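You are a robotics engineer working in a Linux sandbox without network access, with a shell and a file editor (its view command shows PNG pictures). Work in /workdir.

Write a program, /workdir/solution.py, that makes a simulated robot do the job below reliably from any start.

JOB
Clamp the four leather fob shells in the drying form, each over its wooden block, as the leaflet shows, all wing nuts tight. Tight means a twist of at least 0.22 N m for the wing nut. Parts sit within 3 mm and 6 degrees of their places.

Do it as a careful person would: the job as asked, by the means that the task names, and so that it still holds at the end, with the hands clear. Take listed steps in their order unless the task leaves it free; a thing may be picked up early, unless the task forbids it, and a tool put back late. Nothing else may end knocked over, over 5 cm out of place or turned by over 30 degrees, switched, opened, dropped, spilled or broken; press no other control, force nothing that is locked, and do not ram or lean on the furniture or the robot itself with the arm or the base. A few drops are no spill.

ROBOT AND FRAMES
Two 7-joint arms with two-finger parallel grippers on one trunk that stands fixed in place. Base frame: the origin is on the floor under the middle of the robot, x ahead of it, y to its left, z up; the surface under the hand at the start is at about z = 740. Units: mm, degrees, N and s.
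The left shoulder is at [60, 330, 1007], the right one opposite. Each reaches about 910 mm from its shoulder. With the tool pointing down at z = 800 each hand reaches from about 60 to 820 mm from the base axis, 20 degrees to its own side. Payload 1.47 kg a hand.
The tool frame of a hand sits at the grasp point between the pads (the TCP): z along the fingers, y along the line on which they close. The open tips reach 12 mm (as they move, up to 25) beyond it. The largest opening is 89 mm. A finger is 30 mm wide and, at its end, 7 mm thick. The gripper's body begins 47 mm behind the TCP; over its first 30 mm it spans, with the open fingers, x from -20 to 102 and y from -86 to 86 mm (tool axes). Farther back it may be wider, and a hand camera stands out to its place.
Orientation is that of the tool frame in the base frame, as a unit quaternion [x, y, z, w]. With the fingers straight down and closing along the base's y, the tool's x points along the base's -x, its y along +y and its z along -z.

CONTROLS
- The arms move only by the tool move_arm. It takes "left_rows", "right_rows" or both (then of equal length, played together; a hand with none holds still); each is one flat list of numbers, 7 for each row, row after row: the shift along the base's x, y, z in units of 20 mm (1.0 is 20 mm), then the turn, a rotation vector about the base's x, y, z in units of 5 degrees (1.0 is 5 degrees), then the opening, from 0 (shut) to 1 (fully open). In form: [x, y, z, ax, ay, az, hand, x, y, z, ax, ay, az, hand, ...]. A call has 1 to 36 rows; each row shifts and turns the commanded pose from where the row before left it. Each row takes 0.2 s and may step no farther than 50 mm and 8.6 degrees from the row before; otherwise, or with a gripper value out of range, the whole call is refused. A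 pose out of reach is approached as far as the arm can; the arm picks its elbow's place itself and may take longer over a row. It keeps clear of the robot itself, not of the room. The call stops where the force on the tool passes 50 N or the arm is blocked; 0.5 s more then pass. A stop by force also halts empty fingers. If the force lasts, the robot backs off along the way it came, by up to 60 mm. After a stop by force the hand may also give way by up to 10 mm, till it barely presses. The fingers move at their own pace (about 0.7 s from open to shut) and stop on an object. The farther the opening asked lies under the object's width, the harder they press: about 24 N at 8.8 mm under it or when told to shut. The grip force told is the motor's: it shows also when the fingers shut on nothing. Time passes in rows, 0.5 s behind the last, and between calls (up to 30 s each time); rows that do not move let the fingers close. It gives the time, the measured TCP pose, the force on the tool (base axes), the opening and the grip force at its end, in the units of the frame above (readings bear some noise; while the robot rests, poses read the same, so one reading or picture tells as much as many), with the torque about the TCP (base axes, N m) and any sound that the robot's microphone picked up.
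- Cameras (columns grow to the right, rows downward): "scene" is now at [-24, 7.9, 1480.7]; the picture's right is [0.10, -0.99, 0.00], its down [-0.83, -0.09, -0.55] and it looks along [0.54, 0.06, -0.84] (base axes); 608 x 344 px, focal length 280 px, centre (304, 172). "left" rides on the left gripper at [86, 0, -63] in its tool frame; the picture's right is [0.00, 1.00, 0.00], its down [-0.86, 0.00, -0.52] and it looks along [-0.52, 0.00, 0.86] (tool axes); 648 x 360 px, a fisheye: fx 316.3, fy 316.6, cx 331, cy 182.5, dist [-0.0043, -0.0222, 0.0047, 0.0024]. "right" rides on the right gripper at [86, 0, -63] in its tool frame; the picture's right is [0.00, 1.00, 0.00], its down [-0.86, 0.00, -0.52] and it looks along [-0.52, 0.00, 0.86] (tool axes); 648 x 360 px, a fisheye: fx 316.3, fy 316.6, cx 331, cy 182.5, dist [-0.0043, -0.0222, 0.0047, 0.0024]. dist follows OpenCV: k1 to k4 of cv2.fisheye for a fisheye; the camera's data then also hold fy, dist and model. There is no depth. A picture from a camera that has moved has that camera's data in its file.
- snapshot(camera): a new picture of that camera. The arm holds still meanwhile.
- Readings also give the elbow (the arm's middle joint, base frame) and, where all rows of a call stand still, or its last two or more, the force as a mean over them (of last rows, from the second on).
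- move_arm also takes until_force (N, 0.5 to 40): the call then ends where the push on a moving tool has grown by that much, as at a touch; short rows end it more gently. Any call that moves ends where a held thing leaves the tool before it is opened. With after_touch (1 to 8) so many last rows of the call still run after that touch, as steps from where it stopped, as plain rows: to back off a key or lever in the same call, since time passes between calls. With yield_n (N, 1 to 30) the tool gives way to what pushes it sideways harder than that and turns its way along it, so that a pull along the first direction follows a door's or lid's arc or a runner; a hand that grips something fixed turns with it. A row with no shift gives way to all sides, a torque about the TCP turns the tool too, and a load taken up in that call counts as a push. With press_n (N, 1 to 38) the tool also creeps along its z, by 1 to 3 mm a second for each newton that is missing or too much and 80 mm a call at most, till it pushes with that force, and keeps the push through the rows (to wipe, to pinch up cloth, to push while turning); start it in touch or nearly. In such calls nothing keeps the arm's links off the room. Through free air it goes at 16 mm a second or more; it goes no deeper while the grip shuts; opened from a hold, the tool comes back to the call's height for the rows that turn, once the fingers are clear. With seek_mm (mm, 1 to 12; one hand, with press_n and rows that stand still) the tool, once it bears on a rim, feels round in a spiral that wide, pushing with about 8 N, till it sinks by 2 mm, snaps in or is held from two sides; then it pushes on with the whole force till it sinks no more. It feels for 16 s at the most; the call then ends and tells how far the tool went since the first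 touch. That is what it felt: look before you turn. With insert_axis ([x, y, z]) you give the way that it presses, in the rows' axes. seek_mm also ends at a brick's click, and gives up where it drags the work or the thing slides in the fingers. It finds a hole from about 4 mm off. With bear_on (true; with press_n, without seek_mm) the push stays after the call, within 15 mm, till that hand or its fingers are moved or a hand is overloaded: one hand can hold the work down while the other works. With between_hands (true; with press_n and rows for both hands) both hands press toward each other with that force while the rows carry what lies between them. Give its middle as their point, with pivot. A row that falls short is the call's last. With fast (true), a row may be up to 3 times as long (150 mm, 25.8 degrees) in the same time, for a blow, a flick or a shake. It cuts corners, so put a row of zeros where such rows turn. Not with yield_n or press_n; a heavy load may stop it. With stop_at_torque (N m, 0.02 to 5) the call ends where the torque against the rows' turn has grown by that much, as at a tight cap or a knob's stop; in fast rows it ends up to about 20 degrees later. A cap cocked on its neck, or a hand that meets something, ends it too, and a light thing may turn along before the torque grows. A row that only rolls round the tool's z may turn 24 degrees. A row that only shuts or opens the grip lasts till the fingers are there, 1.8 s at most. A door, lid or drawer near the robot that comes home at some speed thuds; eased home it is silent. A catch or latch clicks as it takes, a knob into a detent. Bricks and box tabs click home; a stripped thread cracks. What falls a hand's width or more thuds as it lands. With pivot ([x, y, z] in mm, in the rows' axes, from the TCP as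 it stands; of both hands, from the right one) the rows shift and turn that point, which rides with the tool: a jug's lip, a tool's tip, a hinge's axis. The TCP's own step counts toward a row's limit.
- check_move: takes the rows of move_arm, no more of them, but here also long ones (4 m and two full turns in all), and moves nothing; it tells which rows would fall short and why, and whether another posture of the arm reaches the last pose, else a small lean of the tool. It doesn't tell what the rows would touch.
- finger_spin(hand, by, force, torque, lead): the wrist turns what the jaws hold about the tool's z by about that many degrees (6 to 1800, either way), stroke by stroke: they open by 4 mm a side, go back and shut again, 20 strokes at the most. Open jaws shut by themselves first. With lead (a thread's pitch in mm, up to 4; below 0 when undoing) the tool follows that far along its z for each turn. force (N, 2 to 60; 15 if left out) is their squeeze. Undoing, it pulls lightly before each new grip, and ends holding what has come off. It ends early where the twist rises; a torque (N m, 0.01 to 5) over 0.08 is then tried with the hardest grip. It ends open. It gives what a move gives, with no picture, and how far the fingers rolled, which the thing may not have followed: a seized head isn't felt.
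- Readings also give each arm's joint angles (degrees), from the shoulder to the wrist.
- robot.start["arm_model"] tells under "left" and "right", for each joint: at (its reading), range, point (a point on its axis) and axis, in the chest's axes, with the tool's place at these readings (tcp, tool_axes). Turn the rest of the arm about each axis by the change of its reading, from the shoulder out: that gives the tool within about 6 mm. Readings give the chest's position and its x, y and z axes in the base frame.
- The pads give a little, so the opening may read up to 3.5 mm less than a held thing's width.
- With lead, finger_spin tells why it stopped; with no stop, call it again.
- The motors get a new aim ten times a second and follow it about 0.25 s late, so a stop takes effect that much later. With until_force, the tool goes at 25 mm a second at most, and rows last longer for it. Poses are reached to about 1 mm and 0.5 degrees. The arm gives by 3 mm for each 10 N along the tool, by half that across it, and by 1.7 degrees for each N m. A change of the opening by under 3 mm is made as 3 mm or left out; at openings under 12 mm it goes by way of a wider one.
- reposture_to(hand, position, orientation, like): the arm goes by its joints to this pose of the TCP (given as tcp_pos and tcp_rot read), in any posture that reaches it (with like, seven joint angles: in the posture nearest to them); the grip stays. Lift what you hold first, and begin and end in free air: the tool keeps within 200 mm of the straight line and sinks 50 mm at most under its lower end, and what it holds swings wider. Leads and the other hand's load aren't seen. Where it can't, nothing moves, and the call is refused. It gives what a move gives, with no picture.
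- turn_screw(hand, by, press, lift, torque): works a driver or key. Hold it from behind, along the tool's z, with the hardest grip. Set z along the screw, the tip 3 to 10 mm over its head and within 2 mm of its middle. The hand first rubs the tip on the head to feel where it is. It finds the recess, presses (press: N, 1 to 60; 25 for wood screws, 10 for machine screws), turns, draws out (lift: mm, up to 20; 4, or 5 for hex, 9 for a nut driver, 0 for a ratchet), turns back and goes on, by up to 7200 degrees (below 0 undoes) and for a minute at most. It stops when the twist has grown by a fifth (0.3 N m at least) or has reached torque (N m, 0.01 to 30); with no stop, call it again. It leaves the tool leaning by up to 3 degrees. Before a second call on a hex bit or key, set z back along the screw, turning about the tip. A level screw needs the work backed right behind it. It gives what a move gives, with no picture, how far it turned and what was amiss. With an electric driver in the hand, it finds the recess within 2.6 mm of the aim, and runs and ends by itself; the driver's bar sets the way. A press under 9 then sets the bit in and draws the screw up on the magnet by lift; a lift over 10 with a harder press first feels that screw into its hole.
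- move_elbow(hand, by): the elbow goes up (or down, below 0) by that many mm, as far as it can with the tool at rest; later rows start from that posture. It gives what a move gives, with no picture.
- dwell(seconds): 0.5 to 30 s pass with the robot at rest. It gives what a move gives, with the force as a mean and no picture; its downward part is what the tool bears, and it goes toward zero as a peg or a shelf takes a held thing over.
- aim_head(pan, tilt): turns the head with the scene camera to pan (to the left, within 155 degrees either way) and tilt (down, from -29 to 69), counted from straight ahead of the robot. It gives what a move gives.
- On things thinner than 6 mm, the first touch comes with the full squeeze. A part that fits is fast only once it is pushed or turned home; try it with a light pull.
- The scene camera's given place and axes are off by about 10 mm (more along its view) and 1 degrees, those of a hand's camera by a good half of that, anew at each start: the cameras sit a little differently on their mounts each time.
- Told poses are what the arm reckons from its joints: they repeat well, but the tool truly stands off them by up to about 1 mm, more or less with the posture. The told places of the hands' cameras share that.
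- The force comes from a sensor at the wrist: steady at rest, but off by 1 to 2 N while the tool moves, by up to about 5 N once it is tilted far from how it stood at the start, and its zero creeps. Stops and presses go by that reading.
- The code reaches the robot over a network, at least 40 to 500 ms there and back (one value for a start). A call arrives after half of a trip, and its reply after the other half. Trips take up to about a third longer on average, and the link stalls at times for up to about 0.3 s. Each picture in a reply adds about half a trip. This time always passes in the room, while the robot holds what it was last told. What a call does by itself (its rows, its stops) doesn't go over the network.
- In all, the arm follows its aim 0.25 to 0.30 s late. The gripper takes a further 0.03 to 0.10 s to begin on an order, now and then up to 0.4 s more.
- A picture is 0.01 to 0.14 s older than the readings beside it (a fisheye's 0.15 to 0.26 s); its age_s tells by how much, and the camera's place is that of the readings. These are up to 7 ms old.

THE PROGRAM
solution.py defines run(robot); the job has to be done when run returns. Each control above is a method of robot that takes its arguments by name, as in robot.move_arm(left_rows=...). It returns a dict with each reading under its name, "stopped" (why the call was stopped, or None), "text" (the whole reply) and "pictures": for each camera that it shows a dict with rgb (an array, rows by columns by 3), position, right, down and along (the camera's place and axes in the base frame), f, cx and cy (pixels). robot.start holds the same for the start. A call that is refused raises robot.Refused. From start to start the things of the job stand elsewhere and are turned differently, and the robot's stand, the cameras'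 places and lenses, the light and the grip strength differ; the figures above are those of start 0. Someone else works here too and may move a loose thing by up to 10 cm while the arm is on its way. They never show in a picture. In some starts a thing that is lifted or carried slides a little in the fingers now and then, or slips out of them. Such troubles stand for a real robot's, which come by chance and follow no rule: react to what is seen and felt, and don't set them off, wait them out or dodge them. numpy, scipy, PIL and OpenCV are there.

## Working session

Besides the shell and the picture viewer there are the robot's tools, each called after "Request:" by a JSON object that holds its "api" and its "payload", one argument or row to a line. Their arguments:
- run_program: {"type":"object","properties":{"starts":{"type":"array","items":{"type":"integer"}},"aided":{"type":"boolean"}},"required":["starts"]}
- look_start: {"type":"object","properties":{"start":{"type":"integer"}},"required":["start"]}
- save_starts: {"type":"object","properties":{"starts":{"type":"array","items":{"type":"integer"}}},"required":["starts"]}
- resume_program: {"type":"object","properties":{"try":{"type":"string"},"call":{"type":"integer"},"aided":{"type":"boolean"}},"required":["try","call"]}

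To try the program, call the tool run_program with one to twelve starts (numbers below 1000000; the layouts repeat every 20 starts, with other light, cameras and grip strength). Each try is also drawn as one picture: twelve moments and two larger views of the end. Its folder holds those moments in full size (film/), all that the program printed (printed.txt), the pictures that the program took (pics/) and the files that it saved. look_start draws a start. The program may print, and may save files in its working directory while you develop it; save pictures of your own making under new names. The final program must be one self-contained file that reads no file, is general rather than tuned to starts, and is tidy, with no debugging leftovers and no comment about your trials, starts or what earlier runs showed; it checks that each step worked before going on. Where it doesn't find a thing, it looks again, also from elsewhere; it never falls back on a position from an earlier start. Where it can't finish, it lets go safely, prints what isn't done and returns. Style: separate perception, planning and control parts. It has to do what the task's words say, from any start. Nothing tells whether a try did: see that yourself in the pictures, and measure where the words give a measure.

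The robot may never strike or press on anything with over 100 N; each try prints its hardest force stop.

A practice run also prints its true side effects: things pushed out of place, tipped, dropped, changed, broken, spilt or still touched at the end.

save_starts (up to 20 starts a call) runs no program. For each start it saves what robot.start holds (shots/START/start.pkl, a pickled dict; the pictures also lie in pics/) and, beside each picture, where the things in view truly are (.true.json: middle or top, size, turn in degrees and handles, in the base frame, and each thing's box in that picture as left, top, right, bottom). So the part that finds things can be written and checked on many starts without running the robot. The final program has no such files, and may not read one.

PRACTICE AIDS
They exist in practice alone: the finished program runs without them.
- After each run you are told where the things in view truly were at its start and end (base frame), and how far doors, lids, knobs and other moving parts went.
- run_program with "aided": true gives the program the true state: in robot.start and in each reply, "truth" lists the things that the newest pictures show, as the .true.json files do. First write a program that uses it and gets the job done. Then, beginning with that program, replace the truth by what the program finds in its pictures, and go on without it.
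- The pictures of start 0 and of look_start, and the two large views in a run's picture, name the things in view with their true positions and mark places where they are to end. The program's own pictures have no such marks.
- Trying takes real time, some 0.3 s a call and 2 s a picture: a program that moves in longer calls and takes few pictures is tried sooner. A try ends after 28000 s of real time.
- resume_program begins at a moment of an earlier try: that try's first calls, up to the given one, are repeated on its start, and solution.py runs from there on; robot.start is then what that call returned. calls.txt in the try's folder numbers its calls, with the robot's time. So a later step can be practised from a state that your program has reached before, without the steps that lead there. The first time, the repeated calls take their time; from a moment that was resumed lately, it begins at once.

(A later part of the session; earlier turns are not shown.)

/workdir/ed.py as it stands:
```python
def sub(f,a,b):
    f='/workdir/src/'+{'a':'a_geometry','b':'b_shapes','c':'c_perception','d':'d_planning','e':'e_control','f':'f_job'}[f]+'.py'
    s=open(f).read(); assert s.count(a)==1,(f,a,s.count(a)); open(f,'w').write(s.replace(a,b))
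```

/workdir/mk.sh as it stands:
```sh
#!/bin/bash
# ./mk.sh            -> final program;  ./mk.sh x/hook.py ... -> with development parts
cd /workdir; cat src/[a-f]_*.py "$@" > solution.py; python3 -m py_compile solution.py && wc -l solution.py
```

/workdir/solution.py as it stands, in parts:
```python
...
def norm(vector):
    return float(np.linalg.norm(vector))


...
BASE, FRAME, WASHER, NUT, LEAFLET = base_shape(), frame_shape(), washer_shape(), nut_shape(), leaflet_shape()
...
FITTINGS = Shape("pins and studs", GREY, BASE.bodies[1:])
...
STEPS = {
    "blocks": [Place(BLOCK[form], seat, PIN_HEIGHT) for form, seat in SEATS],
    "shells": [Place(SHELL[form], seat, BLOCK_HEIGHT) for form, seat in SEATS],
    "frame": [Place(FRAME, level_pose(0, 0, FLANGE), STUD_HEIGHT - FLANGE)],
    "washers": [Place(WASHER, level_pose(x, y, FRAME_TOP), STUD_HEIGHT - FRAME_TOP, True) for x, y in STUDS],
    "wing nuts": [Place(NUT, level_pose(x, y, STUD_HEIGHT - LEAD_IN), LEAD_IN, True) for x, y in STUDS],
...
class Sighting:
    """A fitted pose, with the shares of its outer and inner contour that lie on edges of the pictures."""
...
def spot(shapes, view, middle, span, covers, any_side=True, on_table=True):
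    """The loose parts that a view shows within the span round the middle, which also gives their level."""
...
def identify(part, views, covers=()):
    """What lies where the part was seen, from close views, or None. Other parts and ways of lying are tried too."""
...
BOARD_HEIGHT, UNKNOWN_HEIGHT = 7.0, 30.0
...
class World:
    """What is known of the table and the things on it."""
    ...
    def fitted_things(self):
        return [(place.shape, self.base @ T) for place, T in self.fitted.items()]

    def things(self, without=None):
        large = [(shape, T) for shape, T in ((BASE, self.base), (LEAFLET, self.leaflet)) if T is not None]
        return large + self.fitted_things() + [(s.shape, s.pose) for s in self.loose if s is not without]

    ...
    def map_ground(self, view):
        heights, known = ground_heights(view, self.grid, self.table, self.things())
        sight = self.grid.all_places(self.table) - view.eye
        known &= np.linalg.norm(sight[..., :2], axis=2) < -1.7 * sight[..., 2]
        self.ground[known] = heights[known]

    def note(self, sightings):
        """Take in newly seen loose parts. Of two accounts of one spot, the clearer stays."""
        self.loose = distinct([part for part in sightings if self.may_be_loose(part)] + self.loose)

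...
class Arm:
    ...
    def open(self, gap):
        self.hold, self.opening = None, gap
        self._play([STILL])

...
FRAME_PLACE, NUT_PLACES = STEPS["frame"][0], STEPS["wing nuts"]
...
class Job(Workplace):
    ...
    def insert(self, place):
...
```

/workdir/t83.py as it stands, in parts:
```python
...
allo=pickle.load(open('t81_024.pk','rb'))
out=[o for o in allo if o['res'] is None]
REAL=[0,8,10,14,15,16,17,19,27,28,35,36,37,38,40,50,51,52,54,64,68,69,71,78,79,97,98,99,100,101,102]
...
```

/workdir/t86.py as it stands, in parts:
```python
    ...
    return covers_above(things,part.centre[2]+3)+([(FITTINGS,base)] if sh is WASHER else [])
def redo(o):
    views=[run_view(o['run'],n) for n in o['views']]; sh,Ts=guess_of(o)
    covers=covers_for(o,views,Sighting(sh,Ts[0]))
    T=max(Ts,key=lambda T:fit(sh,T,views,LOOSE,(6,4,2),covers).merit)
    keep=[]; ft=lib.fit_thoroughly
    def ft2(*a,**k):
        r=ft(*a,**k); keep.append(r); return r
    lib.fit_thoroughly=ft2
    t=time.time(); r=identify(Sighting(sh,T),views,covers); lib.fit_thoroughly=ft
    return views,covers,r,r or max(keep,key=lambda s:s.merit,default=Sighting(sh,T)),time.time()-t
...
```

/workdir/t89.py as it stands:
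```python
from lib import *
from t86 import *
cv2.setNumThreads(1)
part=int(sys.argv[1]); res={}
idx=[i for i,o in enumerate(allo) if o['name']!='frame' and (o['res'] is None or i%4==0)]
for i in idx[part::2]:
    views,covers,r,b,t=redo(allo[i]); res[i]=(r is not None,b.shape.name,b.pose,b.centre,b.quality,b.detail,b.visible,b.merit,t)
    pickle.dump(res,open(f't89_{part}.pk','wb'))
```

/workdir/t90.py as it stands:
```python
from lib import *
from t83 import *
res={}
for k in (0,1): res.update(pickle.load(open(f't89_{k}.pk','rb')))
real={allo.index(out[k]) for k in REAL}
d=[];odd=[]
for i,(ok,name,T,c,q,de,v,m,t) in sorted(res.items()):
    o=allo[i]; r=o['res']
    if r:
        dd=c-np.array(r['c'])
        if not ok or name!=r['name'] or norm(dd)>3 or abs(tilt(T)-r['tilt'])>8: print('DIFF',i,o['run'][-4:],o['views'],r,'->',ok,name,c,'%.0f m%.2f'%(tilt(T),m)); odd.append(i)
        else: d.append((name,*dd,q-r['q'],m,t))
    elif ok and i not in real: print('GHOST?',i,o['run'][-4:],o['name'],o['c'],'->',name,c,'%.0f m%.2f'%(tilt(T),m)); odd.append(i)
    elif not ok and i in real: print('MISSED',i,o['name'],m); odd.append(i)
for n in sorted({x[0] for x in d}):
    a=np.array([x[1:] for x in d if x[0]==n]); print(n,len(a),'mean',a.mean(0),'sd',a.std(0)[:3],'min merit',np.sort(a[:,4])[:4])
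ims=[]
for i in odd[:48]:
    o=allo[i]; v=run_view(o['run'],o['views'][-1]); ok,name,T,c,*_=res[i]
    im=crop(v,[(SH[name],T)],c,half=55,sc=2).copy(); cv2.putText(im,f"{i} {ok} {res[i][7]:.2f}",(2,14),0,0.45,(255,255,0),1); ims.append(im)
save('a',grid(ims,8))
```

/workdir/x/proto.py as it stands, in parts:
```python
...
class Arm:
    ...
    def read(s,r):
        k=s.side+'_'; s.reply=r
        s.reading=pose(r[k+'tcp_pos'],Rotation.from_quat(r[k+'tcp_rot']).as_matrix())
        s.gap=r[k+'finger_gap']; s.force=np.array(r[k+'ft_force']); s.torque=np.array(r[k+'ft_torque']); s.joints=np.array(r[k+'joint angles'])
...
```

```bash
cd /workdir && cat > /tmp/e.py <<'EOF'
import sys; sys.path.insert(0,'/workdir')
from ed import sub
sub('d','''            cramped = (0, 2, 4) + 0.7 * lost + 4 * np.maximum(lost - 5, 0) + 20 * np.minimum(lost / bite, 1) ** 2
''','''            cramped = (0, 2, 4) + 0.7 * lost + 4 * np.maximum(lost - 5, 0) + 20 * np.minimum((lost + 1) / bite, 1) ** 2
''')
sub('f','''        large = [(shape, T) for shape, T in world.things() if shape in (BASE, FRAME, LEAFLET)]
        world.note(spot(shapes, view, (*target[:2], world.table + BOARD_HEIGHT / 2), 0.75 * distance, large, any_side))
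        if any_side and norm(target[:2] - world.base[:2, 3]) < 200:
            covers = [(FITTINGS, world.base), (LEAFLET, world.leaflet)]
''','''        fitted = [(shape, T) for shape, T in world.fitted_things() if shape in shapes]
        covers = fitted + [(shape, T) for shape, T in world.things() if shape in (BASE, FRAME, LEAFLET)]
        world.note(spot(shapes, view, (*target[:2], world.table + BOARD_HEIGHT / 2), 0.75 * distance, covers, any_side))
        if any_side and norm(target[:2] - world.base[:2, 3]) < 200:
            covers = fitted + [(FITTINGS, world.base), (LEAFLET, world.leaflet)]
''')
EOF
python3 /tmp/e.py; ./mk.sh; awk 'length>120' solution.py
python3 - <<'EOF'
import re
s=open('/workdir/t86.py').read()
s=s.replace("r=identify(Sighting(sh,T),views,covers)","r=identify(Sighting(sh,T),views,covers,possible_for(views,sh))")
s=s.replace("def redo(o):","""def possible_for(views,sh):
    w=World(); w.base=views[-1].meta['base']; w.corners=np.float32([(-500,-2000),(2000,-2000),(2000,2000),(-500,2000)])
    if sh in (WASHER,NUT): w.fitted[FRAME_PLACE]=FRAME_PLACE.pose
    if sh is NUT:
        for p in STEPS['washers']: w.fitted[p]=p.pose
    return w.has_room_for
def redo(o):""")
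open('/workdir/t86.py','w').write(s)
s=open('/workdir/t89.py').read()
s=s.replace("for i in idx[part::2]:","if len(sys.argv)>2: idx=eval(sys.argv[2])+[allo.index(out[k]) for k in REAL]\nfor i in idx[part::2]:")
open('/workdir/t89.py','w').write(s)
EOF
L="[52,55,58,63,104,126,130,133,135,139,142,143,144,145,147,180,192,268,311,315,318,378,394,504,514,516,536,624,660,664,665,668,724,728,795,805,812,814]"
(python3 t89.py 0 "$L" & python3 t89.py 1 "$L"; wait); python3 t90.py
```

```text
2325 solution.py
DIFF 52 2000 [1039, 1041] {'name': 'wing nut', 'c': [577.8, -154.0, 780.2], 'yaw': 80.5, 'tilt': 178.1, 'q': 0.54, 'd': 0.8, 'v': 1.0} -> False wing nut [ 581.36 -155.7   779.96] 14 m0.36
GHOST? 58 2000 wing nut [500.1, 78.7, 776.0] -> wing nut [505.94  68.92 791.1 ] 1 m0.74
DIFF 104 2001 [686, 688] {'name': 'wing nut', 'c': [651.6, -83.0, 755.5], 'yaw': 102.8, 'tilt': 28.0, 'q': 0.57, 'd': 0.8, 'v': 1.0} -> True wing nut [609.04 -77.89 746.27] 85 m0.72
GHOST? 135 2001 wing nut [446.8, -250.5, 755.2] -> wing nut [ 455.84 -238.27  766.06] 54 m0.56
GHOST? 139 2001 wing nut [435.6, -209.8, 775.7] -> wing nut [ 443.06 -216.15  790.6 ] 2 m0.65
DIFF 144 2001 [1576, 1578] {'name': 'wing nut', 'c': [475.6, -111.1, 792.0], 'yaw': 87.9, 'tilt': 19.6, 'q': 0.55, 'd': 0.8, 'v': 1.0} -> False wing nut [ 518.51 -114.69  791.  ] 66 m0.49
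DIFF 180 2002 [582, 585] {'name': 'washer', 'c': [577.1, 60.5, 740.1], 'yaw': 120.9, 'tilt': 10.1, 'q': 0.66, 'd': 0.63, 'v': 1.0} -> True washer [577.76  60.55 740.09] 2 m0.90
DIFF 192 2002 [759, 761] {'name': 'wing nut', 'c': [570.8, -56.2, 753.2], 'yaw': 123.7, 'tilt': 1.3, 'q': 0.74, 'd': 0.8, 'v': 1.0} -> True wing nut [571.02 -56.1  752.78] 9 m0.70
DIFF 268 2003 [671, 673] {'name': 'washer', 'c': [614.1, -39.7, 769.8], 'yaw': 26.6, 'tilt': 1.2, 'q': 0.68, 'd': 0.77, 'v': 1.0} -> True washer [636.37 -54.77 770.18] 4 m0.77
GHOST? 311 2003 wing nut [707.1, 75.2, 747.9] -> wing nut [731.02 117.57 747.63] 90 m0.80
GHOST? 394 2004 wing nut [481.2, 117.3, 748.3] -> wing nut [504.05  76.86 753.06] 56 m0.69
DIFF 516 2006 [1430, 1432] {'name': 'wing nut', 'c': [473.3, -47.4, 791.3], 'yaw': 32.4, 'tilt': 0.8, 'q': 0.7, 'd': 0.8, 'v': 1.0} -> False wing nut [471.61 -48.69 780.24] 23 m0.37
DIFF 536 2007 [210, 212] {'name': 'washer', 'c': [448.8, -189.1, 756.7], 'yaw': 6.4, 'tilt': 1.2, 'q': 0.77, 'd': 0.93, 'v': 1.0} -> True washer [ 385.02 -189.47  757.03] 1 m0.90
DIFF 624 2008 [700, 702] {'name': 'wing nut', 'c': [721.4, 161.4, 752.3], 'yaw': -31.9, 'tilt': 127.9, 'q': 0.57, 'd': 0.8, 'v': 1.0} -> True wing nut [721.72 160.84 748.54] 92 m0.72
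DIFF 660 2008 [1247, 1249] {'name': 'washer', 'c': [623.3, -41.7, 770.1], 'yaw': 30.3, 'tilt': 3.4, 'q': 0.79, 'd': 0.12, 'v': 1.0} -> False wing nut [624.58 -53.2  777.9 ] 75 m0.43
DIFF 664 2008 [1319, 1321] {'name': 'washer', 'c': [622.9, -42.0, 770.9], 'yaw': 8.7, 'tilt': 2.4, 'q': 0.77, 'd': 0.17, 'v': 1.0} -> False wing nut [623.35 -42.25 791.03] 3 m0.53
```

```bash
cd /workdir && cat > /tmp/e.py <<'EOF'
import sys; sys.path.insert(0,'/workdir')
from ed import sub
sub('f','''        """See the part from two close viewpoints. Gives it as it truly lies, or None if it is not there."""
''','''        """See the part from two close viewpoints. Gives it as it truly lies, or None if it is not just there."""
''')
sub('f','''            world.map_ground(view)
        return seen
''','''            world.map_ground(view)
        return seen if norm((seen.centre - part.centre)[:2]) < 25 else None
''')
EOF
python3 /tmp/e.py; ./mk.sh x/hook.py x/trials.py; python3 -m pyflakes solution.py 2>/dev/null | head; rm -rf src_v10a; cp -r src src_v10
```

```text
2460 solution.py
```

Request:
{"api": "run_program", "payload": {
  "starts": [2001,2003,2007,2010,2011,2012,2013,2014,2015,2016,2017,2018]
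}}

```text
start 2001: the program ran to its end; ended at 2140 s after 1122 calls; force stops 0; side effects: none; picture: runs/025_start2001/film.png
truly, at the start (base frame, mm): drying form base middle [480.0, -104.0, 762.0], turned -86.0 degrees; oval form block middle [343.0, 160.0, 753.0], turned 84.0 degrees; square form block middle [280.0, 101.0, 752.0], turned -82.0 degrees; square form block middle [420.0, 121.0, 753.0], turned 32.0 degrees; oval form block middle [538.0, 115.0, 752.0], turned 178.0 degrees; oval leather shell middle [416.0, 275.0, 755.0], turned 90.0 degrees; square leather shell middle [489.0, 275.0, 755.0], turned -90.0 degrees; square leather shell middle [343.0, 275.0, 755.0], turned -90.0 degrees; oval leather shell middle [269.0, 241.0, 755.0], turned 91.0 degrees; clamp frame middle [285.0, -88.0, 759.0], turned -94.0 degrees; brass washer middle [284.0, -340.0, 756.0], turned 90.0 degrees; brass washer middle [348.0, -340.0, 756.0], turned 90.0 degrees; brass washer middle [412.0, -340.0, 756.0], turned 90.0 degrees; brass washer middle [476.0, -340.0, 756.0], turned 90.0 degrees; wing nut middle [396.0, -518.0, 748.0], turned -151.0 degrees; wing nut middle [348.0, -410.0, 757.0], turned 82.0 degrees
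truly, at the end (base frame, mm): drying form base middle [479.0, -103.0, 762.0], turned -85.0 degrees; oval leather shell middle [449.0, -151.0, 765.0], turned -84.0 degrees; square leather shell middle [517.0, -145.0, 765.0], turned -86.0 degrees; square leather shell middle [442.0, -61.0, 765.0], turned -86.0 degrees; oval leather shell middle [510.0, -56.0, 765.0], turned 94.0 degrees; clamp frame middle [480.0, -103.0, 778.0], turned -85.0 degrees; brass washer middle [515.0, 8.0, 771.0], turned 163.0 degrees; brass washer middle [443.0, -215.0, 771.0], turned 14.0 degrees; brass washer middle [426.0, 0.0, 771.0], turned -43.0 degrees; brass washer middle [532.0, -208.0, 771.0], turned -6.0 degrees; wing nut middle [443.0, -215.0, 791.0], turned 64.0 degrees; wing nut middle [425.0, 1.0, 791.0], turned -115.0 degrees; wing nut middle [533.0, -207.0, 791.0], turned -145.0 degrees; wing nut middle [515.0, 8.0, 791.0], turned -145.0 degrees; wing nut board middle [380.0, -380.0, 748.0], turned -90.0 degrees; yellow duster middle [591.0, 434.0, 750.0], its own corners [[732.0, 357.0, 741.0], [666.0, 542.0, 741.0], [487.0, 536.0, 743.0], [481.0, 360.0, 741.0]], 58% lying open
[90] Trying again, as the test let the part fall.
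[218] Trying again, as the test let the part fall.
[325] Trying again, as the test let the part fall.
[405] Trying again, as the test let the part fall.
[445] Trying again, as the test let the part fall.
[490] Trying again, as the test let the part fall.
[537] Trying again, as the test let the part fall.
[581] Trying again, as the test let the part fall.
[599] Trying again, as the wing nut slipped out of the fingers.
[618] Trying again, as the test let the part fall.
[746] Trying again, as the test let the part fall.
[802] Trying again, as the test let the part fall.
[830] Trying again, as the wing nut is out of reach.
[910] Trying again, as the wing nut slipped out of the fingers.
[961] Trying again, as the test let the part fall.
[1031] Trying again, as the test let the part fall.
[1091] Trying again, as the test let the part fall.
[1120] The shells are clamped and all wing nuts are tight.
[1122] Not done: 4 of 4 wing nuts not tightened.

start 2003: the program ran to its end; ended at 2099 s after 1125 calls; force stops 0; side effects: none; picture: runs/025_start2003/film.png
truly, at the start (base frame, mm): drying form base middle [590.0, 53.0, 762.0], turned -89.0 degrees; oval form block middle [457.0, 236.0, 751.0], turned 171.0 degrees; square form block middle [424.0, 320.0, 753.0], turned -20.0 degrees; square form block middle [525.0, 306.0, 753.0], turned -85.0 degrees; oval form block middle [593.0, 284.0, 753.0], turned 152.0 degrees; oval leather shell middle [518.0, 421.0, 755.0], turned 93.0 degrees; square leather shell middle [715.0, 415.0, 749.0], turned 8.0 degrees; square leather shell middle [445.0, 417.0, 755.0], turned -87.0 degrees; oval leather shell middle [373.0, 413.0, 755.0], turned -87.0 degrees; clamp frame middle [381.0, 60.0,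 759.0], turned -84.0 degrees; brass washer middle [384.0, -190.0, 756.0], turned 90.0 degrees; brass washer middle [448.0, -190.0, 756.0], turned 90.0 degrees; brass washer middle [512.0, -190.0, 756.0], turned 90.0 degrees; brass washer middle [576.0, -190.0, 756.0], turned 90.0 degrees; wing nut middle [440.0, -343.0, 748.0], turned -121.0 degrees; wing nut middle [448.0, -260.0, 757.0], turned 82.0 degrees
truly, at the end (base frame, mm): drying form base middle [590.0, 53.0, 762.0], turned -89.0 degrees; oval leather shell middle [624.0, 98.0, 765.0], turned 91.0 degrees; square leather shell middle [625.0, 9.0, 765.0], turned -89.0 degrees; square leather shell middle [556.0, 97.0, 765.0], turned -89.0 degrees; oval leather shell middle [557.0, 8.0, 765.0], turned -91.0 degrees; clamp frame middle [590.0, 52.0, 778.0], turned -89.0 degrees; brass washer middle [634.0, 162.0, 771.0], turned -24.0 degrees; brass washer middle [547.0, -56.0, 771.0], turned 77.0 degrees; brass washer middle [544.0, 160.0, 771.0], turned 76.0 degrees; brass washer middle [637.0, -55.0, 771.0], turned 39.0 degrees; wing nut middle [547.0, -56.0, 791.0], turned 120.0 degrees; wing nut middle [634.0, 162.0, 791.0], turned -29.0 degrees; wing nut middle [636.0, -54.0, 791.0], turned 151.0 degrees; wing nut middle [544.0, 160.0, 791.0], turned -119.0 degrees; fob shell board middle [485.0, 364.0, 743.0], turned -87.0 degrees; wing nut board middle [480.0, -230.0, 748.0], turned -90.0 degrees
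[98] Trying again, as the test let the part fall.
[227] Trying again, as the test let the part fall.
[320] Trying again, as the test let the part fall.
[383] Trying again, as the test let the part fall.
[460] Trying again, as the test let the part fall.
[495] Trying again, as the test let the part fall.
[535] Trying again, as the test let the part fall.
[587] Trying again, as the test let the part fall.
[632] Trying again, as the test let the part fall.
[668] Trying again, as the test let the part fall.
[747] Trying again, as the wing nut is out of reach.
[767] Trying again, as the test let the part fall.
[818] Trying again, as the test let the part fall.
[890] Trying again, as the test let the part fall.
[971] Trying again, as the test let the part fall.
[1010] Trying again, as the test let the part fall.
[1066] Trying again, as the test let the part fall.
[1123] The shells are clamped and all wing nuts are tight.
[1125] Not done: 4 of 4 wing nuts not tightened.

start 2007: the program ran to its end; ended at 4280 s after 2561 calls; force stops 0; side effects: none; picture: runs/025_start2007/film.png
truly, at the start (base frame, mm): drying form base middle [591.0, 46.0, 762.0], turned -95.0 degrees; oval form block middle [446.0, 270.0, 753.0], turned -113.0 degrees; square form block middle [332.0, 222.0, 747.0], turned 166.0 degrees; square form block middle [503.0, 260.0, 753.0], turned 92.0 degrees; oval form block middle [762.0, 386.0, 747.0], turned -58.0 degrees; oval leather shell middle [517.0, 425.0, 755.0], turned 90.0 degrees; square leather shell middle [635.0, 299.0, 754.0], turned 110.0 degrees; square leather shell middle [444.0, 425.0, 755.0], turned -90.0 degrees; oval leather shell middle [324.0, 423.0, 754.0], turned 46.0 degrees; clamp frame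 middle [399.0, 54.0, 759.0], turned -87.0 degrees; brass washer middle [384.0, -190.0, 756.0], turned 90.0 degrees; brass washer middle [448.0, -190.0, 756.0], turned 90.0 degrees; brass washer middle [512.0, -190.0, 756.0], turned 90.0 degrees; brass washer middle [576.0, -190.0, 756.0], turned 90.0 degrees; wing nut middle [330.0, -160.0, 748.0], turned 8.0 degrees; wing nut middle [448.0, -260.0, 757.0], turned 82.0 degrees
truly, at the end (base frame, mm): drying form base middle [591.0, 46.0, 762.0], turned -95.0 degrees; oval leather shell middle [629.0, 88.0, 765.0], turned 87.0 degrees; square leather shell middle [562.0, 93.0, 765.0], turned 84.0 degrees; square leather shell middle [621.0, -3.0, 765.0], turned -95.0 degrees; oval leather shell middle [554.0, 4.0, 765.0], turned -96.0 degrees; clamp frame middle [592.0, 46.0, 778.0], turned -95.0 degrees; brass washer middle [536.0, -57.0, 771.0], turned -92.0 degrees; brass washer middle [705.0, 156.0, 751.0], turned -151.0 degrees; brass washer middle [625.0, -66.0, 771.0], turned -23.0 degrees; wing nut middle [330.0, -160.0, 748.0], turned 8.0 degrees; wing nut middle [448.0, -260.0, 757.0], turned 82.0 degrees; wing nut middle [512.0, -261.0, 757.0], turned 94.0 degrees; wing nut middle [672.0, -351.0, 748.0], turned -78.0 degrees; fob shell board middle [483.0, 369.0, 743.0], turned -90.0 degrees; wing nut board middle [481.0, -231.0, 748.0], turned -90.0 degrees; yellow duster middle [691.0, 583.0, 750.0], its own corners [[832.0, 506.0, 741.0], [766.0, 692.0, 741.0], [581.0, 679.0, 741.0], [581.0, 509.0, 741.0]], 58% lying open
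 test let the part fall.
[379] Trying again, as the test let the part fall.
[497] Trying again, as the test let the part fall.
[541] Trying again, as the test let the part fall.
[555] Trying again, as the washer is out of reach.
[561] Trying again, as the washer is out of reach.
[569] Trying again, as the washer is out of reach.
[609] Trying again, as the test let the part fall.
[623] Trying again, as the fingers closed to 0 mm, not 24 mm.
[652] Trying again, as the washer is out of reach.
[724] Trying again, as the washer is out of reach.
[783] Trying again, as the washer is out of reach.
[835] Trying again, as the washer is out of reach.
[884] Trying again, as the washer is out of reach.
[936] Trying again, as the washer is out of reach.
[985] Trying again, as the washer is out of reach.
[1037] Trying again, as the washer is out of reach.
[1091] Trying again, as the washer is out of reach.
[1160] Trying again, as the washer is out of reach.
[1228] Trying again, as the washer is out of reach.
[1292] Trying again, as the washer is out of reach.
[1343] Trying again, as the washer is out of reach.
[1392] Trying again, as the washer is out of reach.
[1449] Trying again, as the washer is out of reach.
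[1517] Trying again, as the washer is out of reach.
[1579] Trying again, as the washer is out of reach.
[1630] Trying again, as the washer is out of reach.
[1679] Trying again, as the washer is out of reach.
[1731] Trying again, as the washer is out of reach.
[1780] Trying again, as the washer is out of reach.
[1832] Trying again, as the washer is out of reach.
[1881] Trying again, as the washer is out of reach.
[1933] Trying again, as the washer is out of reach.
[1988] Trying again, as the washer is out of reach.
[2050] Trying again, as the washer is out of reach.
[2102] Trying again, as the washer is out of reach.
[2151] Trying again, as the washer is out of reach.
[2203] Trying again, as the washer is out of reach.
[2252] Trying again, as the washer is out of reach.
[2304] Trying again, as the washer is out of reach.
[2353] Trying again, as the washer is out of reach.
[2405] Trying again, as the washer is out of reach.
[2454] Trying again, as the washer is out of reach.
[2506] Trying again, as the washer is out of reach.
[2555] Trying again, as the washer is out of reach.
[2559] Stopping, as one washer could not be fitted.
[2561] Not done: 1 of 4 washers not fitted.
[2561] Not done: 4 of 4 wing nuts not fitted.
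[2561] Not done: 4 of 4 wing nuts not tightened.

start 2010: the program ran to its end; ended at 2269 s after 1059 calls; force stops 1, the hardest at 50 N; side effects: none; picture: runs/025_start2010/film.png
truly, at the start (base frame, mm): drying form base middle [598.0, -59.0, 762.0], turned -88.0 degrees; oval form block middle [439.0, 158.0, 753.0], turned -40.0 degrees; square form block middle [454.0, 446.0, 747.0], turned 4.0 degrees; square form block middle [514.0, 206.0, 753.0], turned -89.0 degrees; oval form block middle [629.0, 153.0, 752.0], turned -84.0 degrees; oval leather shell middle [516.0, 322.0, 755.0], turned 89.0 degrees; square leather shell middle [613.0, 333.0, 755.0], turned -53.0 degrees; square leather shell middle [443.0, 323.0, 755.0], turned -91.0 degrees; oval leather shell middle [317.0, 258.0, 753.0], turned 50.0 degrees; clamp frame middle [385.0, -21.0, 759.0], turned -92.0 degrees; brass washer middle [384.0, -290.0, 756.0], turned 90.0 degrees; brass washer middle [448.0, -290.0, 756.0], turned 90.0 degrees; brass washer middle [512.0, -290.0, 756.0], turned 90.0 degrees; brass washer middle [576.0, -290.0, 756.0], turned 90.0 degrees; wing nut middle [307.0, -316.0, 748.0], turned -164.0 degrees; wing nut middle [448.0, -360.0, 757.0], turned 82.0 degrees
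truly, at the end (base frame, mm): drying form base middle [598.0, -59.0, 762.0], turned -88.0 degrees; oval leather shell middle [631.0, -13.0, 765.0], turned 93.0 degrees; square leather shell middle [562.0, -15.0, 765.0], turned -88.0 degrees; square leather shell middle [633.0, -103.0, 765.0], turned -85.0 degrees; oval leather shell middle [566.0, -105.0, 765.0], turned -87.0 degrees; clamp frame middle [597.0, -59.0, 778.0], turned -88.0 degrees; brass washer middle [639.0, 51.0, 771.0], turned -149.0 degrees; brass washer middle [557.0, -169.0, 771.0], turned 50.0 degrees; brass washer middle [549.0, 47.0, 771.0], turned 170.0 degrees; brass washer middle [647.0, -166.0, 771.0], turned 49.0 degrees; wing nut middle [432.0, -93.0, 751.0], turned -92.0 degrees; wing nut middle [647.0, -166.0, 791.0], turned 92.0 degrees; wing nut middle [710.0, -27.0, 751.0], turned -81.0 degrees; wing nut middle [410.0, -472.0, 748.0], turned 44.0 degrees; fob shell board middle [478.0, 267.0, 743.0], turned -91.0 degrees; wing nut board middle [480.0, -330.0, 748.0], turned -90.0 degrees
[70] Trying again, as the test let the part fall.
[250] Trying again, as the test let the part fall.
[369] Trying again, as the test let the part fall.
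[409] Trying again, as the test let the part fall.
[446] Trying again, as the test let the part fall.
[464] Trying again, as the fingers closed to 0 mm, not 24 mm.
[508] Trying again, as the test let the part fall.
[547] Trying again, as the test let the part fall.
[581] Trying again, as the test let the part fall.
[653] Trying again, as the test let the part fall.
[732] Trying again, as the test let the part fall.
[744] Trying again, as something is under the fingers.
[757] Trying again, as something is under the fingers.
[788] Trying again, as something is under the fingers.
[821] Trying again, as something is under the fingers.
[866] Trying again, as something is under the fingers.
[897] Trying again, as something is under the fingers.
[909] Trying again, as something is under the fingers.
[921] Trying again, as something is under the fingers.
[933] Trying again, as something is under the fingers.
[1057] Stopping, as one wing nut could not be fitted.
[1059] Not done: 3 of 4 wing nuts not fitted.
[1059] Not done: 4 of 4 wing nuts not tightened.

start 2011: the program ran to its end; ended at 2106 s after 994 calls; force stops 0; side effects: none; picture: runs/025_start2011/film.png
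truly, at the start (base frame, mm): drying form base middle [471.0, 45.0, 762.0], turned -94.0 degrees; oval form block middle [345.0, 283.0, 753.0], turned 179.0 degrees; square form block middle [259.0, 333.0, 753.0], turned -82.0 degrees; square form block middle [414.0, 296.0, 753.0], turned -91.0 degrees; oval form block middle [674.0, 378.0, 747.0], turned -69.0 degrees; oval leather shell middle [420.0, 411.0, 755.0], turned 87.0 degrees; square leather shell middle [540.0, 319.0, 753.0], turned 175.0 degrees; square leather shell middle [347.0, 414.0, 755.0], turned -93.0 degrees; oval leather shell middle [246.0, 490.0, 753.0], turned 106.0 degrees; clamp frame middle [298.0, 84.0, 759.0], turned -88.0 degrees; brass washer middle [284.0, -190.0, 756.0], turned 90.0 degrees; brass washer middle [348.0, -190.0, 756.0], turned 90.0 degrees; brass washer middle [412.0, -190.0, 756.0], turned 90.0 degrees; brass washer middle [476.0, -190.0, 756.0], turned 90.0 degrees; wing nut middle [272.0, -92.0, 748.0], turned 0.0 degrees; wing nut middle [348.0, -260.0, 757.0], turned 82.0 degrees
truly, at the end (base frame, mm): drying form base middle [471.0, 46.0, 762.0], turned -94.0 degrees; oval leather shell middle [433.0, 3.0, 765.0], turned -92.0 degrees; square leather shell middle [502.0, -2.0, 765.0], turned 86.0 degrees; square leather shell middle [441.0, 93.0, 765.0], turned -94.0 degrees; oval leather shell middle [509.0, 88.0, 765.0], turned 86.0 degrees; clamp frame middle [471.0, 46.0, 778.0], turned -95.0 degrees; brass washer middle [524.0, 150.0, 771.0], turned -99.0 degrees; brass washer middle [417.0, -58.0, 771.0], turned 122.0 degrees; brass washer middle [434.0, 157.0, 771.0], turned 26.0 degrees; brass washer middle [508.0, -66.0, 771.0], turned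 110.0 degrees; wing nut middle [507.0, -66.0, 791.0], turned 145.0 degrees; wing nut middle [524.0, 150.0, 791.0], turned -34.0 degrees; wing nut middle [434.0, 157.0, 791.0], turned 144.0 degrees; wing nut middle [417.0, -59.0, 791.0], turned 115.0 degrees; fob shell board middle [383.0, 357.0, 743.0], turned -92.0 degrees; wing nut board middle [380.0, -230.0, 748.0], turned -90.0 degrees
[70] Trying again, as the test let the part fall.
[143] Trying again, as the test let the part fall.
[225] Trying again, as the test let the part fall.
[407] Trying again, as the test let the part fall.
[441] Trying again, as the test let the part fall.
[481] Trying again, as the test let the part fall.
[518] Trying again, as the test let the part fall.
[602] Trying again, as the test let the part fall.
[624] Trying again, as the test let the part fall.
[667] Trying again, as the test let the part fall.
[704] Trying again, as the test let the part fall.
[759] Trying again, as the test let the part fall.
[786] Trying again, as the test let the part fall.
[885] Trying again, as the test let the part fall.
[928] Trying again, as the test let the part fall.
[992] The shells are clamped and all wing nuts are tight.
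[994] Not done: 4 of 4 wing nuts not tightened.

start 2012: the program ran to its end; ended at 2979 s after 1588 calls; force stops 0; side effects: none; picture: runs/025_start2012/film.png
truly, at the start (base frame, mm): drying form base middle [515.0, -102.0, 762.0], turned -96.0 degrees; oval form block middle [394.0, 91.0, 750.0], turned -174.0 degrees; square form block middle [539.0, 296.0, 753.0], turned 62.0 degrees; square form block middle [470.0, 91.0, 751.0], turned -147.0 degrees; oval form block middle [598.0, 183.0, 750.0], turned -50.0 degrees; oval leather shell middle [466.0, 275.0, 755.0], turned 90.0 degrees; square leather shell middle [706.0, 278.0, 749.0], turned -60.0 degrees; square leather shell middle [393.0, 275.0, 755.0], turned -90.0 degrees; oval leather shell middle [288.0, 302.0, 755.0], turned 123.0 degrees; clamp frame middle [345.0, -80.0, 759.0], turned -90.0 degrees; brass washer middle [334.0, -340.0, 756.0], turned 90.0 degrees; brass washer middle [398.0, -340.0, 756.0], turned 90.0 degrees; brass washer middle [462.0, -340.0, 756.0], turned 90.0 degrees; brass washer middle [526.0, -340.0, 756.0], turned 90.0 degrees; wing nut middle [602.0, -420.0, 748.0], turned 8.0 degrees; wing nut middle [398.0, -410.0, 757.0], turned 82.0 degrees
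truly, at the end (base frame, mm): drying form base middle [515.0, -102.0, 762.0], turned -96.0 degrees; oval leather shell middle [554.0, -61.0, 765.0], turned 85.0 degrees; square leather shell middle [485.0, -55.0, 765.0], turned 84.0 degrees; square leather shell middle [545.0, -151.0, 765.0], turned -96.0 degrees; oval leather shell middle [477.0, -144.0, 765.0], turned -96.0 degrees; clamp frame middle [515.0, -103.0, 778.0], turned -96.0 degrees; brass washer middle [570.0, 0.0, 771.0], turned -76.0 degrees; brass washer middle [460.0, -205.0, 771.0], turned 134.0 degrees; brass washer middle [480.0, 10.0, 771.0], turned 11.0 degrees; brass washer middle [550.0, -214.0, 771.0], turned 141.0 degrees; wing nut middle [660.0, 46.0, 752.0], turned -57.0 degrees; wing nut middle [549.0, -214.0, 791.0], turned 115.0 degrees; wing nut middle [459.0, -205.0, 791.0], turned 84.0 degrees; wing nut middle [481.0, 10.0, 791.0], turned -66.0 degrees; wing nut board middle [430.0, -381.0, 748.0], turned -90.0 degrees; fob shell board middle [430.0, 220.0, 743.0], turned -90.0 degrees
[90] Trying again, as the test let the part fall.
[216] Trying again, as the test let the part fall.
[254] Trying again, as the test let the part fall.
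[365] Trying again, as the test let the part fall.
[459] Trying again, as the test let the part fall.
[496] Trying again, as the test let the part fall.
[535] Trying again, as the test let the part fall.
[573] Trying again, as the test let the part fall.
[632] Trying again, as the test let the part fall.
[680] Trying again, as the test let the part fall.
[759] Trying again, as the test let the part fall.
[805] Trying again, as the test let the part fall.
[879] Trying again, as the test let the part fall.
[930] Trying again, as the test let the part fall.
[978] Trying again, as the test let the part fall.
[1026] Trying again, as the test let the part fall.
[1032] Trying again, as the wing nut is out of reach.
[1052] Trying again, as the wing nut is out of reach.
[1127] Trying again, as the wing nut is out of reach.
[1228] Trying again, as the wing nut is out of reach.
[1484] Trying again, as the fingers closed to 0 mm, not 36 mm.
[1507] Trying again, as the wing nut is out of reach.
[1528] Trying again, as the fingers closed to 0 mm, not 36 mm.
[1586] Stopping, as one wing nut could not be fitted.
[1588] Not done: 1 of 4 wing nuts not fitted.
[1588] Not done: 4 of 4 wing nuts not tightened.

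start 2013: the program ran to its end; ended at 2798 s after 1322 calls; force stops 0; side effects: none; picture: runs/025_start2013/film.png
truly, at the start (base frame, mm): drying form base middle [478.0, 56.0, 762.0], turned -95.0 degrees; oval form block middle [418.0, 237.0, 747.0], turned -179.0 degrees; square form block middle [411.0, 549.0, 747.0], turned -46.0 degrees; square form block middle [346.0, 292.0, 753.0], turned 161.0 degrees; oval form block middle [535.0, 271.0, 752.0], turned -169.0 degrees; oval leather shell middle [416.0, 425.0, 755.0], turned 90.0 degrees; square leather shell middle [591.0, 409.0, 749.0], turned -89.0 degrees; square leather shell middle [343.0, 425.0, 755.0], turned -90.0 degrees; oval leather shell middle [237.0, 444.0, 755.0], turned -32.0 degrees; clamp frame middle [295.0, 103.0, 759.0], turned -89.0 degrees; brass washer middle [284.0, -190.0, 756.0], turned 90.0 degrees; brass washer middle [348.0, -190.0, 756.0], turned 90.0 degrees; brass washer middle [412.0, -190.0, 756.0], turned 90.0 degrees; brass washer middle [476.0, -190.0, 756.0], turned 90.0 degrees; wing nut middle [462.0, -297.0, 754.0], turned 80.0 degrees; wing nut middle [348.0, -260.0, 757.0], turned 82.0 degrees
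truly, at the end (base frame, mm): drying form base middle [477.0, 56.0, 762.0], turned -95.0 degrees; oval leather shell middle [438.0, 15.0, 765.0], turned -95.0 degrees; square leather shell middle [447.0, 103.0, 765.0], turned -95.0 degrees; square leather shell middle [506.0, 8.0, 765.0], turned -96.0 degrees; oval leather shell middle [515.0, 98.0, 765.0], turned 84.0 degrees; clamp frame middle [476.0, 56.0, 778.0], turned -95.0 degrees; brass washer middle [532.0, 160.0, 771.0], turned 73.0 degrees; brass washer middle [422.0, -47.0, 771.0], turned -83.0 degrees; brass washer middle [442.0, 168.0, 771.0], turned 39.0 degrees; brass washer middle [511.0, -56.0, 771.0], turned 37.0 degrees; wing nut middle [422.0, -47.0, 791.0], turned -97.0 degrees; wing nut middle [512.0, -56.0, 791.0], turned 85.0 degrees; wing nut middle [442.0, 168.0, 791.0], turned 115.0 degrees; wing nut middle [531.0, 160.0, 791.0], turned -66.0 degrees; fob shell board middle [382.0, 371.0, 743.0], turned -90.0 degrees; wing nut board middle [381.0, -233.0, 748.0], turned -91.0 degrees
[69] Trying again, as the test let the part fall.
[104] Trying again, as the test let the part fall.
[138] Trying again, as the test let the part fall.
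[264] Trying again, as the oval shell slipped out of the fingers.
[301] Trying again, as the test let the part fall.
[344] Trying again, as the test let the part fall.
[493] Trying again, as the test let the part fall.
[540] Trying again, as the test let the part fall.
[581] Trying again, as the test let the part fall.
[619] Trying again, as the test let the part fall.
[663] Trying again, as the test let the part fall.
[687] Trying again, as the fingers closed to 16 mm, not 38 mm.
[714] Trying again, as the test let the part fall.
[801] Trying again, as the wing nut slipped out of the fingers.
[882] Trying again, as the test let the part fall.
[936] Trying again, as the test let the part fall.
[953] Trying again, as something is under the fingers.
[1048] Trying again, as the test let the part fall.
[1101] Trying again, as the test let the part fall.
[1191] Trying again, as the test let the part fall.
[1222] Trying again, as the test let the part fall.
[1320] The shells are clamped and all wing nuts are tight.
[1322] Not done: 4 of 4 wing nuts not tightened.

start 2014: the program ran to its end; ended at 3934 s after 2340 calls; force stops 0; side effects: none; picture: runs/025_start2014/film.png
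truly, at the start (base frame, mm): drying form base middle [613.0, 92.0, 762.0], turned -91.0 degrees; oval form block middle [481.0, 321.0, 753.0], turned 143.0 degrees; square form block middle [499.0, 588.0, 747.0], turned 132.0 degrees; square form block middle [570.0, 348.0, 753.0], turned -87.0 degrees; oval form block middle [671.0, 312.0, 753.0], turned 142.0 degrees; oval leather shell middle [568.0, 463.0, 755.0], turned 91.0 degrees; square leather shell middle [694.0, 433.0, 753.0], turned -135.0 degrees; square leather shell middle [495.0, 462.0, 755.0], turned -89.0 degrees; oval leather shell middle [407.0, 525.0, 754.0], turned -62.0 degrees; clamp frame middle [421.0, 93.0, 759.0], turned -89.0 degrees; brass washer middle [435.0, -140.0, 756.0], turned 89.0 degrees; brass washer middle [499.0, -141.0, 756.0], turned 89.0 degrees; brass washer middle [563.0, -142.0, 756.0], turned 89.0 degrees; brass washer middle [627.0, -144.0, 756.0], turned 89.0 degrees; wing nut middle [429.0, -314.0, 748.0], turned 138.0 degrees; wing nut middle [497.0, -211.0, 757.0], turned 81.0 degrees
truly, at the end (base frame, mm): drying form base middle [613.0, 92.0, 762.0], turned -91.0 degrees; oval leather shell middle [578.0, 48.0, 765.0], turned -90.0 degrees; square leather shell middle [646.0, 46.0, 765.0], turned 89.0 degrees; square leather shell middle [580.0, 138.0, 765.0], turned -92.0 degrees; oval leather shell middle [648.0, 136.0, 765.0], turned 90.0 degrees; clamp frame middle [612.0, 92.0, 778.0], turned -91.0 degrees; brass washer middle [566.0, -15.0, 771.0], turned 162.0 degrees; brass washer middle [570.0, 201.0, 771.0], turned 10.0 degrees; brass washer middle [656.0, -16.0, 771.0], turned 93.0 degrees; brass washer middle [824.0, 261.0, 750.0],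 turned -34.0 degrees; wing nut middle [429.0, -314.0, 748.0], turned 138.0 degrees; wing nut middle [497.0, -211.0, 757.0], turned 81.0 degrees; wing nut middle [561.0, -212.0, 757.0], turned 93.0 degrees; wing nut middle [614.0, -252.0, 754.0], turned -80.0 degrees; fob shell board middle [533.0, 407.0, 743.0], turned -89.0 degrees; wing nut board middle [530.0, -182.0, 748.0], turned -91.0 degrees
[72] Trying again, as the test let the part fall.
[120] Trying again, as the test let the part fall.
[221] Trying again, as the test let the part fall.
[345] Trying again, as the test let the part fall.
[454] Trying again, as the test let the part fall.
[505] Trying again, as the test let the part fall.
[538] Trying again, as the washer is out of reach.
[559] Trying again, as the test let the part fall.
[583] Trying again, as the washer is out of reach.
[625] Trying again, as the washer is out of reach.
[633] Trying again, as the washer is out of reach.
[694] Trying again, as the washer is out of reach.
[741] Trying again, as the washer is out of reach.
[895] Trying again, as the washer is out of reach.
[942] Trying again, as the washer is out of reach.
[989] Trying again, as the washer is out of reach.
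[1036] Trying again, as the washer is out of reach.
[1083] Trying again, as the washer is out of reach.
[1135] Trying again, as the washer is out of reach.
[1188] Trying again, as the washer is out of reach.
[1241] Trying again, as the washer is out of reach.
[1297] Trying again, as the washer is out of reach.
[1443] Trying again, as the washer is out of reach.
[1490] Trying again, as the washer is out of reach.
[1537] Trying again, as the washer is out of reach.
[1583] Trying again, as the washer is out of reach.
[1630] Trying again, as the washer is out of reach.
[1677] Trying again, as the washer is out of reach.
[1724] Trying again, as the washer is out of reach.
[1777] Trying again, as the washer is out of reach.
[1902] Trying again, as the washer is out of reach.
[1959] Trying again, as the washer is out of reach.
[2013] Trying again, as the washer is out of reach.
[2076] Trying again, as the washer is out of reach.
[2133] Trying again, as the washer is out of reach.
[2234] Trying again, as the washer is out of reach.
[2334] Trying again, as the washer is out of reach.
[2338] Stopping, as one washer could not be fitted.
[2340] Not done: 1 of 4 washers not fitted.
[2340] Not done: 4 of 4 wing nuts not fitted.
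[2340] Not done: 4 of 4 wing nuts not tightened.

start 2015: the program ran to its end; ended at 3445 s after 1616 calls; force stops 0; side effects: none; picture: runs/025_start2015/film.png
truly, at the start (base frame, mm): drying form base middle [543.0, -29.0, 762.0], turned -97.0 degrees; oval form block middle [393.0, 210.0, 753.0], turned 84.0 degrees; square form block middle [270.0, 187.0, 751.0], turned 87.0 degrees; square form block middle [389.0, 121.0, 747.0], turned 13.0 degrees; oval form block middle [428.0, 454.0, 747.0], turned 57.0 degrees; oval leather shell middle [466.0, 325.0, 755.0], turned 90.0 degrees; square leather shell middle [597.0, 298.0, 753.0], turned 18.0 degrees; square leather shell middle [393.0, 325.0, 755.0], turned -90.0 degrees; oval leather shell middle [276.0, 350.0, 754.0], turned -174.0 degrees; clamp frame middle [358.0, -49.0, 759.0], turned -93.0 degrees; brass washer middle [334.0, -290.0, 756.0], turned 90.0 degrees; brass washer middle [398.0, -290.0, 756.0], turned 90.0 degrees; brass washer middle [462.0, -290.0, 756.0], turned 90.0 degrees; brass washer middle [526.0, -290.0, 756.0], turned 90.0 degrees; wing nut middle [590.0, -218.0, 748.0], turned -11.0 degrees; wing nut middle [398.0, -360.0, 757.0], turned 82.0 degrees
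truly, at the end (base frame, mm): drying form base middle [543.0, -29.0, 762.0], turned -97.0 degrees; oval leather shell middle [505.0, -70.0, 765.0], turned -96.0 degrees; square leather shell middle [572.0, -78.0, 765.0], turned -96.0 degrees; square leather shell middle [515.0, 19.0, 765.0], turned 83.0 degrees; oval leather shell middle [582.0, 12.0, 765.0], turned 83.0 degrees; clamp frame middle [544.0, -29.0, 778.0], turned -96.0 degrees; brass washer middle [601.0, 73.0, 771.0], turned -161.0 degrees; brass washer middle [487.0, -132.0, 771.0], turned -100.0 degrees; brass washer middle [511.0, 83.0, 771.0], turned 101.0 degrees; brass washer middle [576.0, -142.0, 771.0], turned 130.0 degrees; wing nut middle [486.0, -131.0, 791.0], turned 53.0 degrees; wing nut middle [511.0, 83.0, 791.0], turned -126.0 degrees; wing nut middle [576.0, -141.0, 791.0], turned -7.0 degrees; wing nut middle [600.0, 73.0, 791.0], turned -36.0 degrees; fob shell board middle [426.0, 282.0, 743.0], turned -86.0 degrees; wing nut board middle [426.0, -325.0, 748.0], turned -88.0 degrees
[66] Trying again, as the test let the part fall.
[144] Trying again, as the test let the part fall.
[156] Trying again, as the fingers closed to 0 mm, not 57 mm.
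[189] Trying again, as the oval block slipped out of the fingers.
[232] Trying again, as the test let the part fall.
[348] Trying again, as the test let the part fall.
[443] Trying again, as the test let the part fall.
[514] Trying again, as the test let the part fall.
[595] Trying again, as the test let the part fall.
[646] Trying again, as the test let the part fall.
[682] Trying again, as the test let the part fall.
[707] Trying again, as the washer cannot be fitted as it is held.
[748] Trying again, as the test let the part fall.
[802] Trying again, as the test let the part fall.
[816] Trying again, as the fingers closed to 15 mm, not 38 mm.
[828] Trying again, as the fingers closed to 27 mm, not 38 mm.
[859] Trying again, as the test let the part fall.
[900] Trying again, as the test let the part fall.
[1120] Trying again, as the test let the part fall.
[1172] Trying again, as the test let the part fall.
[1252] Trying again, as the test let the part fall.
[1279] Trying again, as the fingers closed to 10 mm, not 38 mm.
[1330] Trying again, as the test let the part fall.
[1510] Trying again, as the test let the part fall.
[1614] The shells are clamped and all wing nuts are tight.
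[1616] Not done: 4 of 4 wing nuts not tightened.

start 2016: the program ran to its end; ended at 3494 s after 1806 calls; force stops 0; side effects: none; picture: runs/025_start2016/film.png
truly, at the start (base frame, mm): drying form base middle [522.0, 77.0, 762.0], turned -92.0 degrees; oval form block middle [412.0, 258.0, 753.0], turned 100.0 degrees; square form block middle [274.0, 267.0, 752.0], turned -75.0 degrees; square form block middle [467.0, 310.0, 753.0], turned -88.0 degrees; oval form block middle [550.0, 258.0, 753.0], turned 45.0 degrees; oval leather shell middle [467.0, 425.0, 755.0], turned 90.0 degrees; square leather shell middle [557.0, 359.0, 755.0], turned 21.0 degrees; square leather shell middle [394.0, 425.0, 755.0], turned -90.0 degrees; oval leather shell middle [272.0, 409.0, 754.0], turned 153.0 degrees; clamp frame middle [327.0, 82.0, 759.0], turned -86.0 degrees; brass washer middle [334.0, -190.0, 756.0], turned 90.0 degrees; brass washer middle [398.0, -190.0, 756.0], turned 90.0 degrees; brass washer middle [462.0, -190.0, 756.0], turned 90.0 degrees; brass washer middle [526.0, -190.0, 756.0], turned 90.0 degrees; wing nut middle [338.0, -83.0, 748.0], turned 17.0 degrees; wing nut middle [398.0, -260.0, 757.0], turned 82.0 degrees
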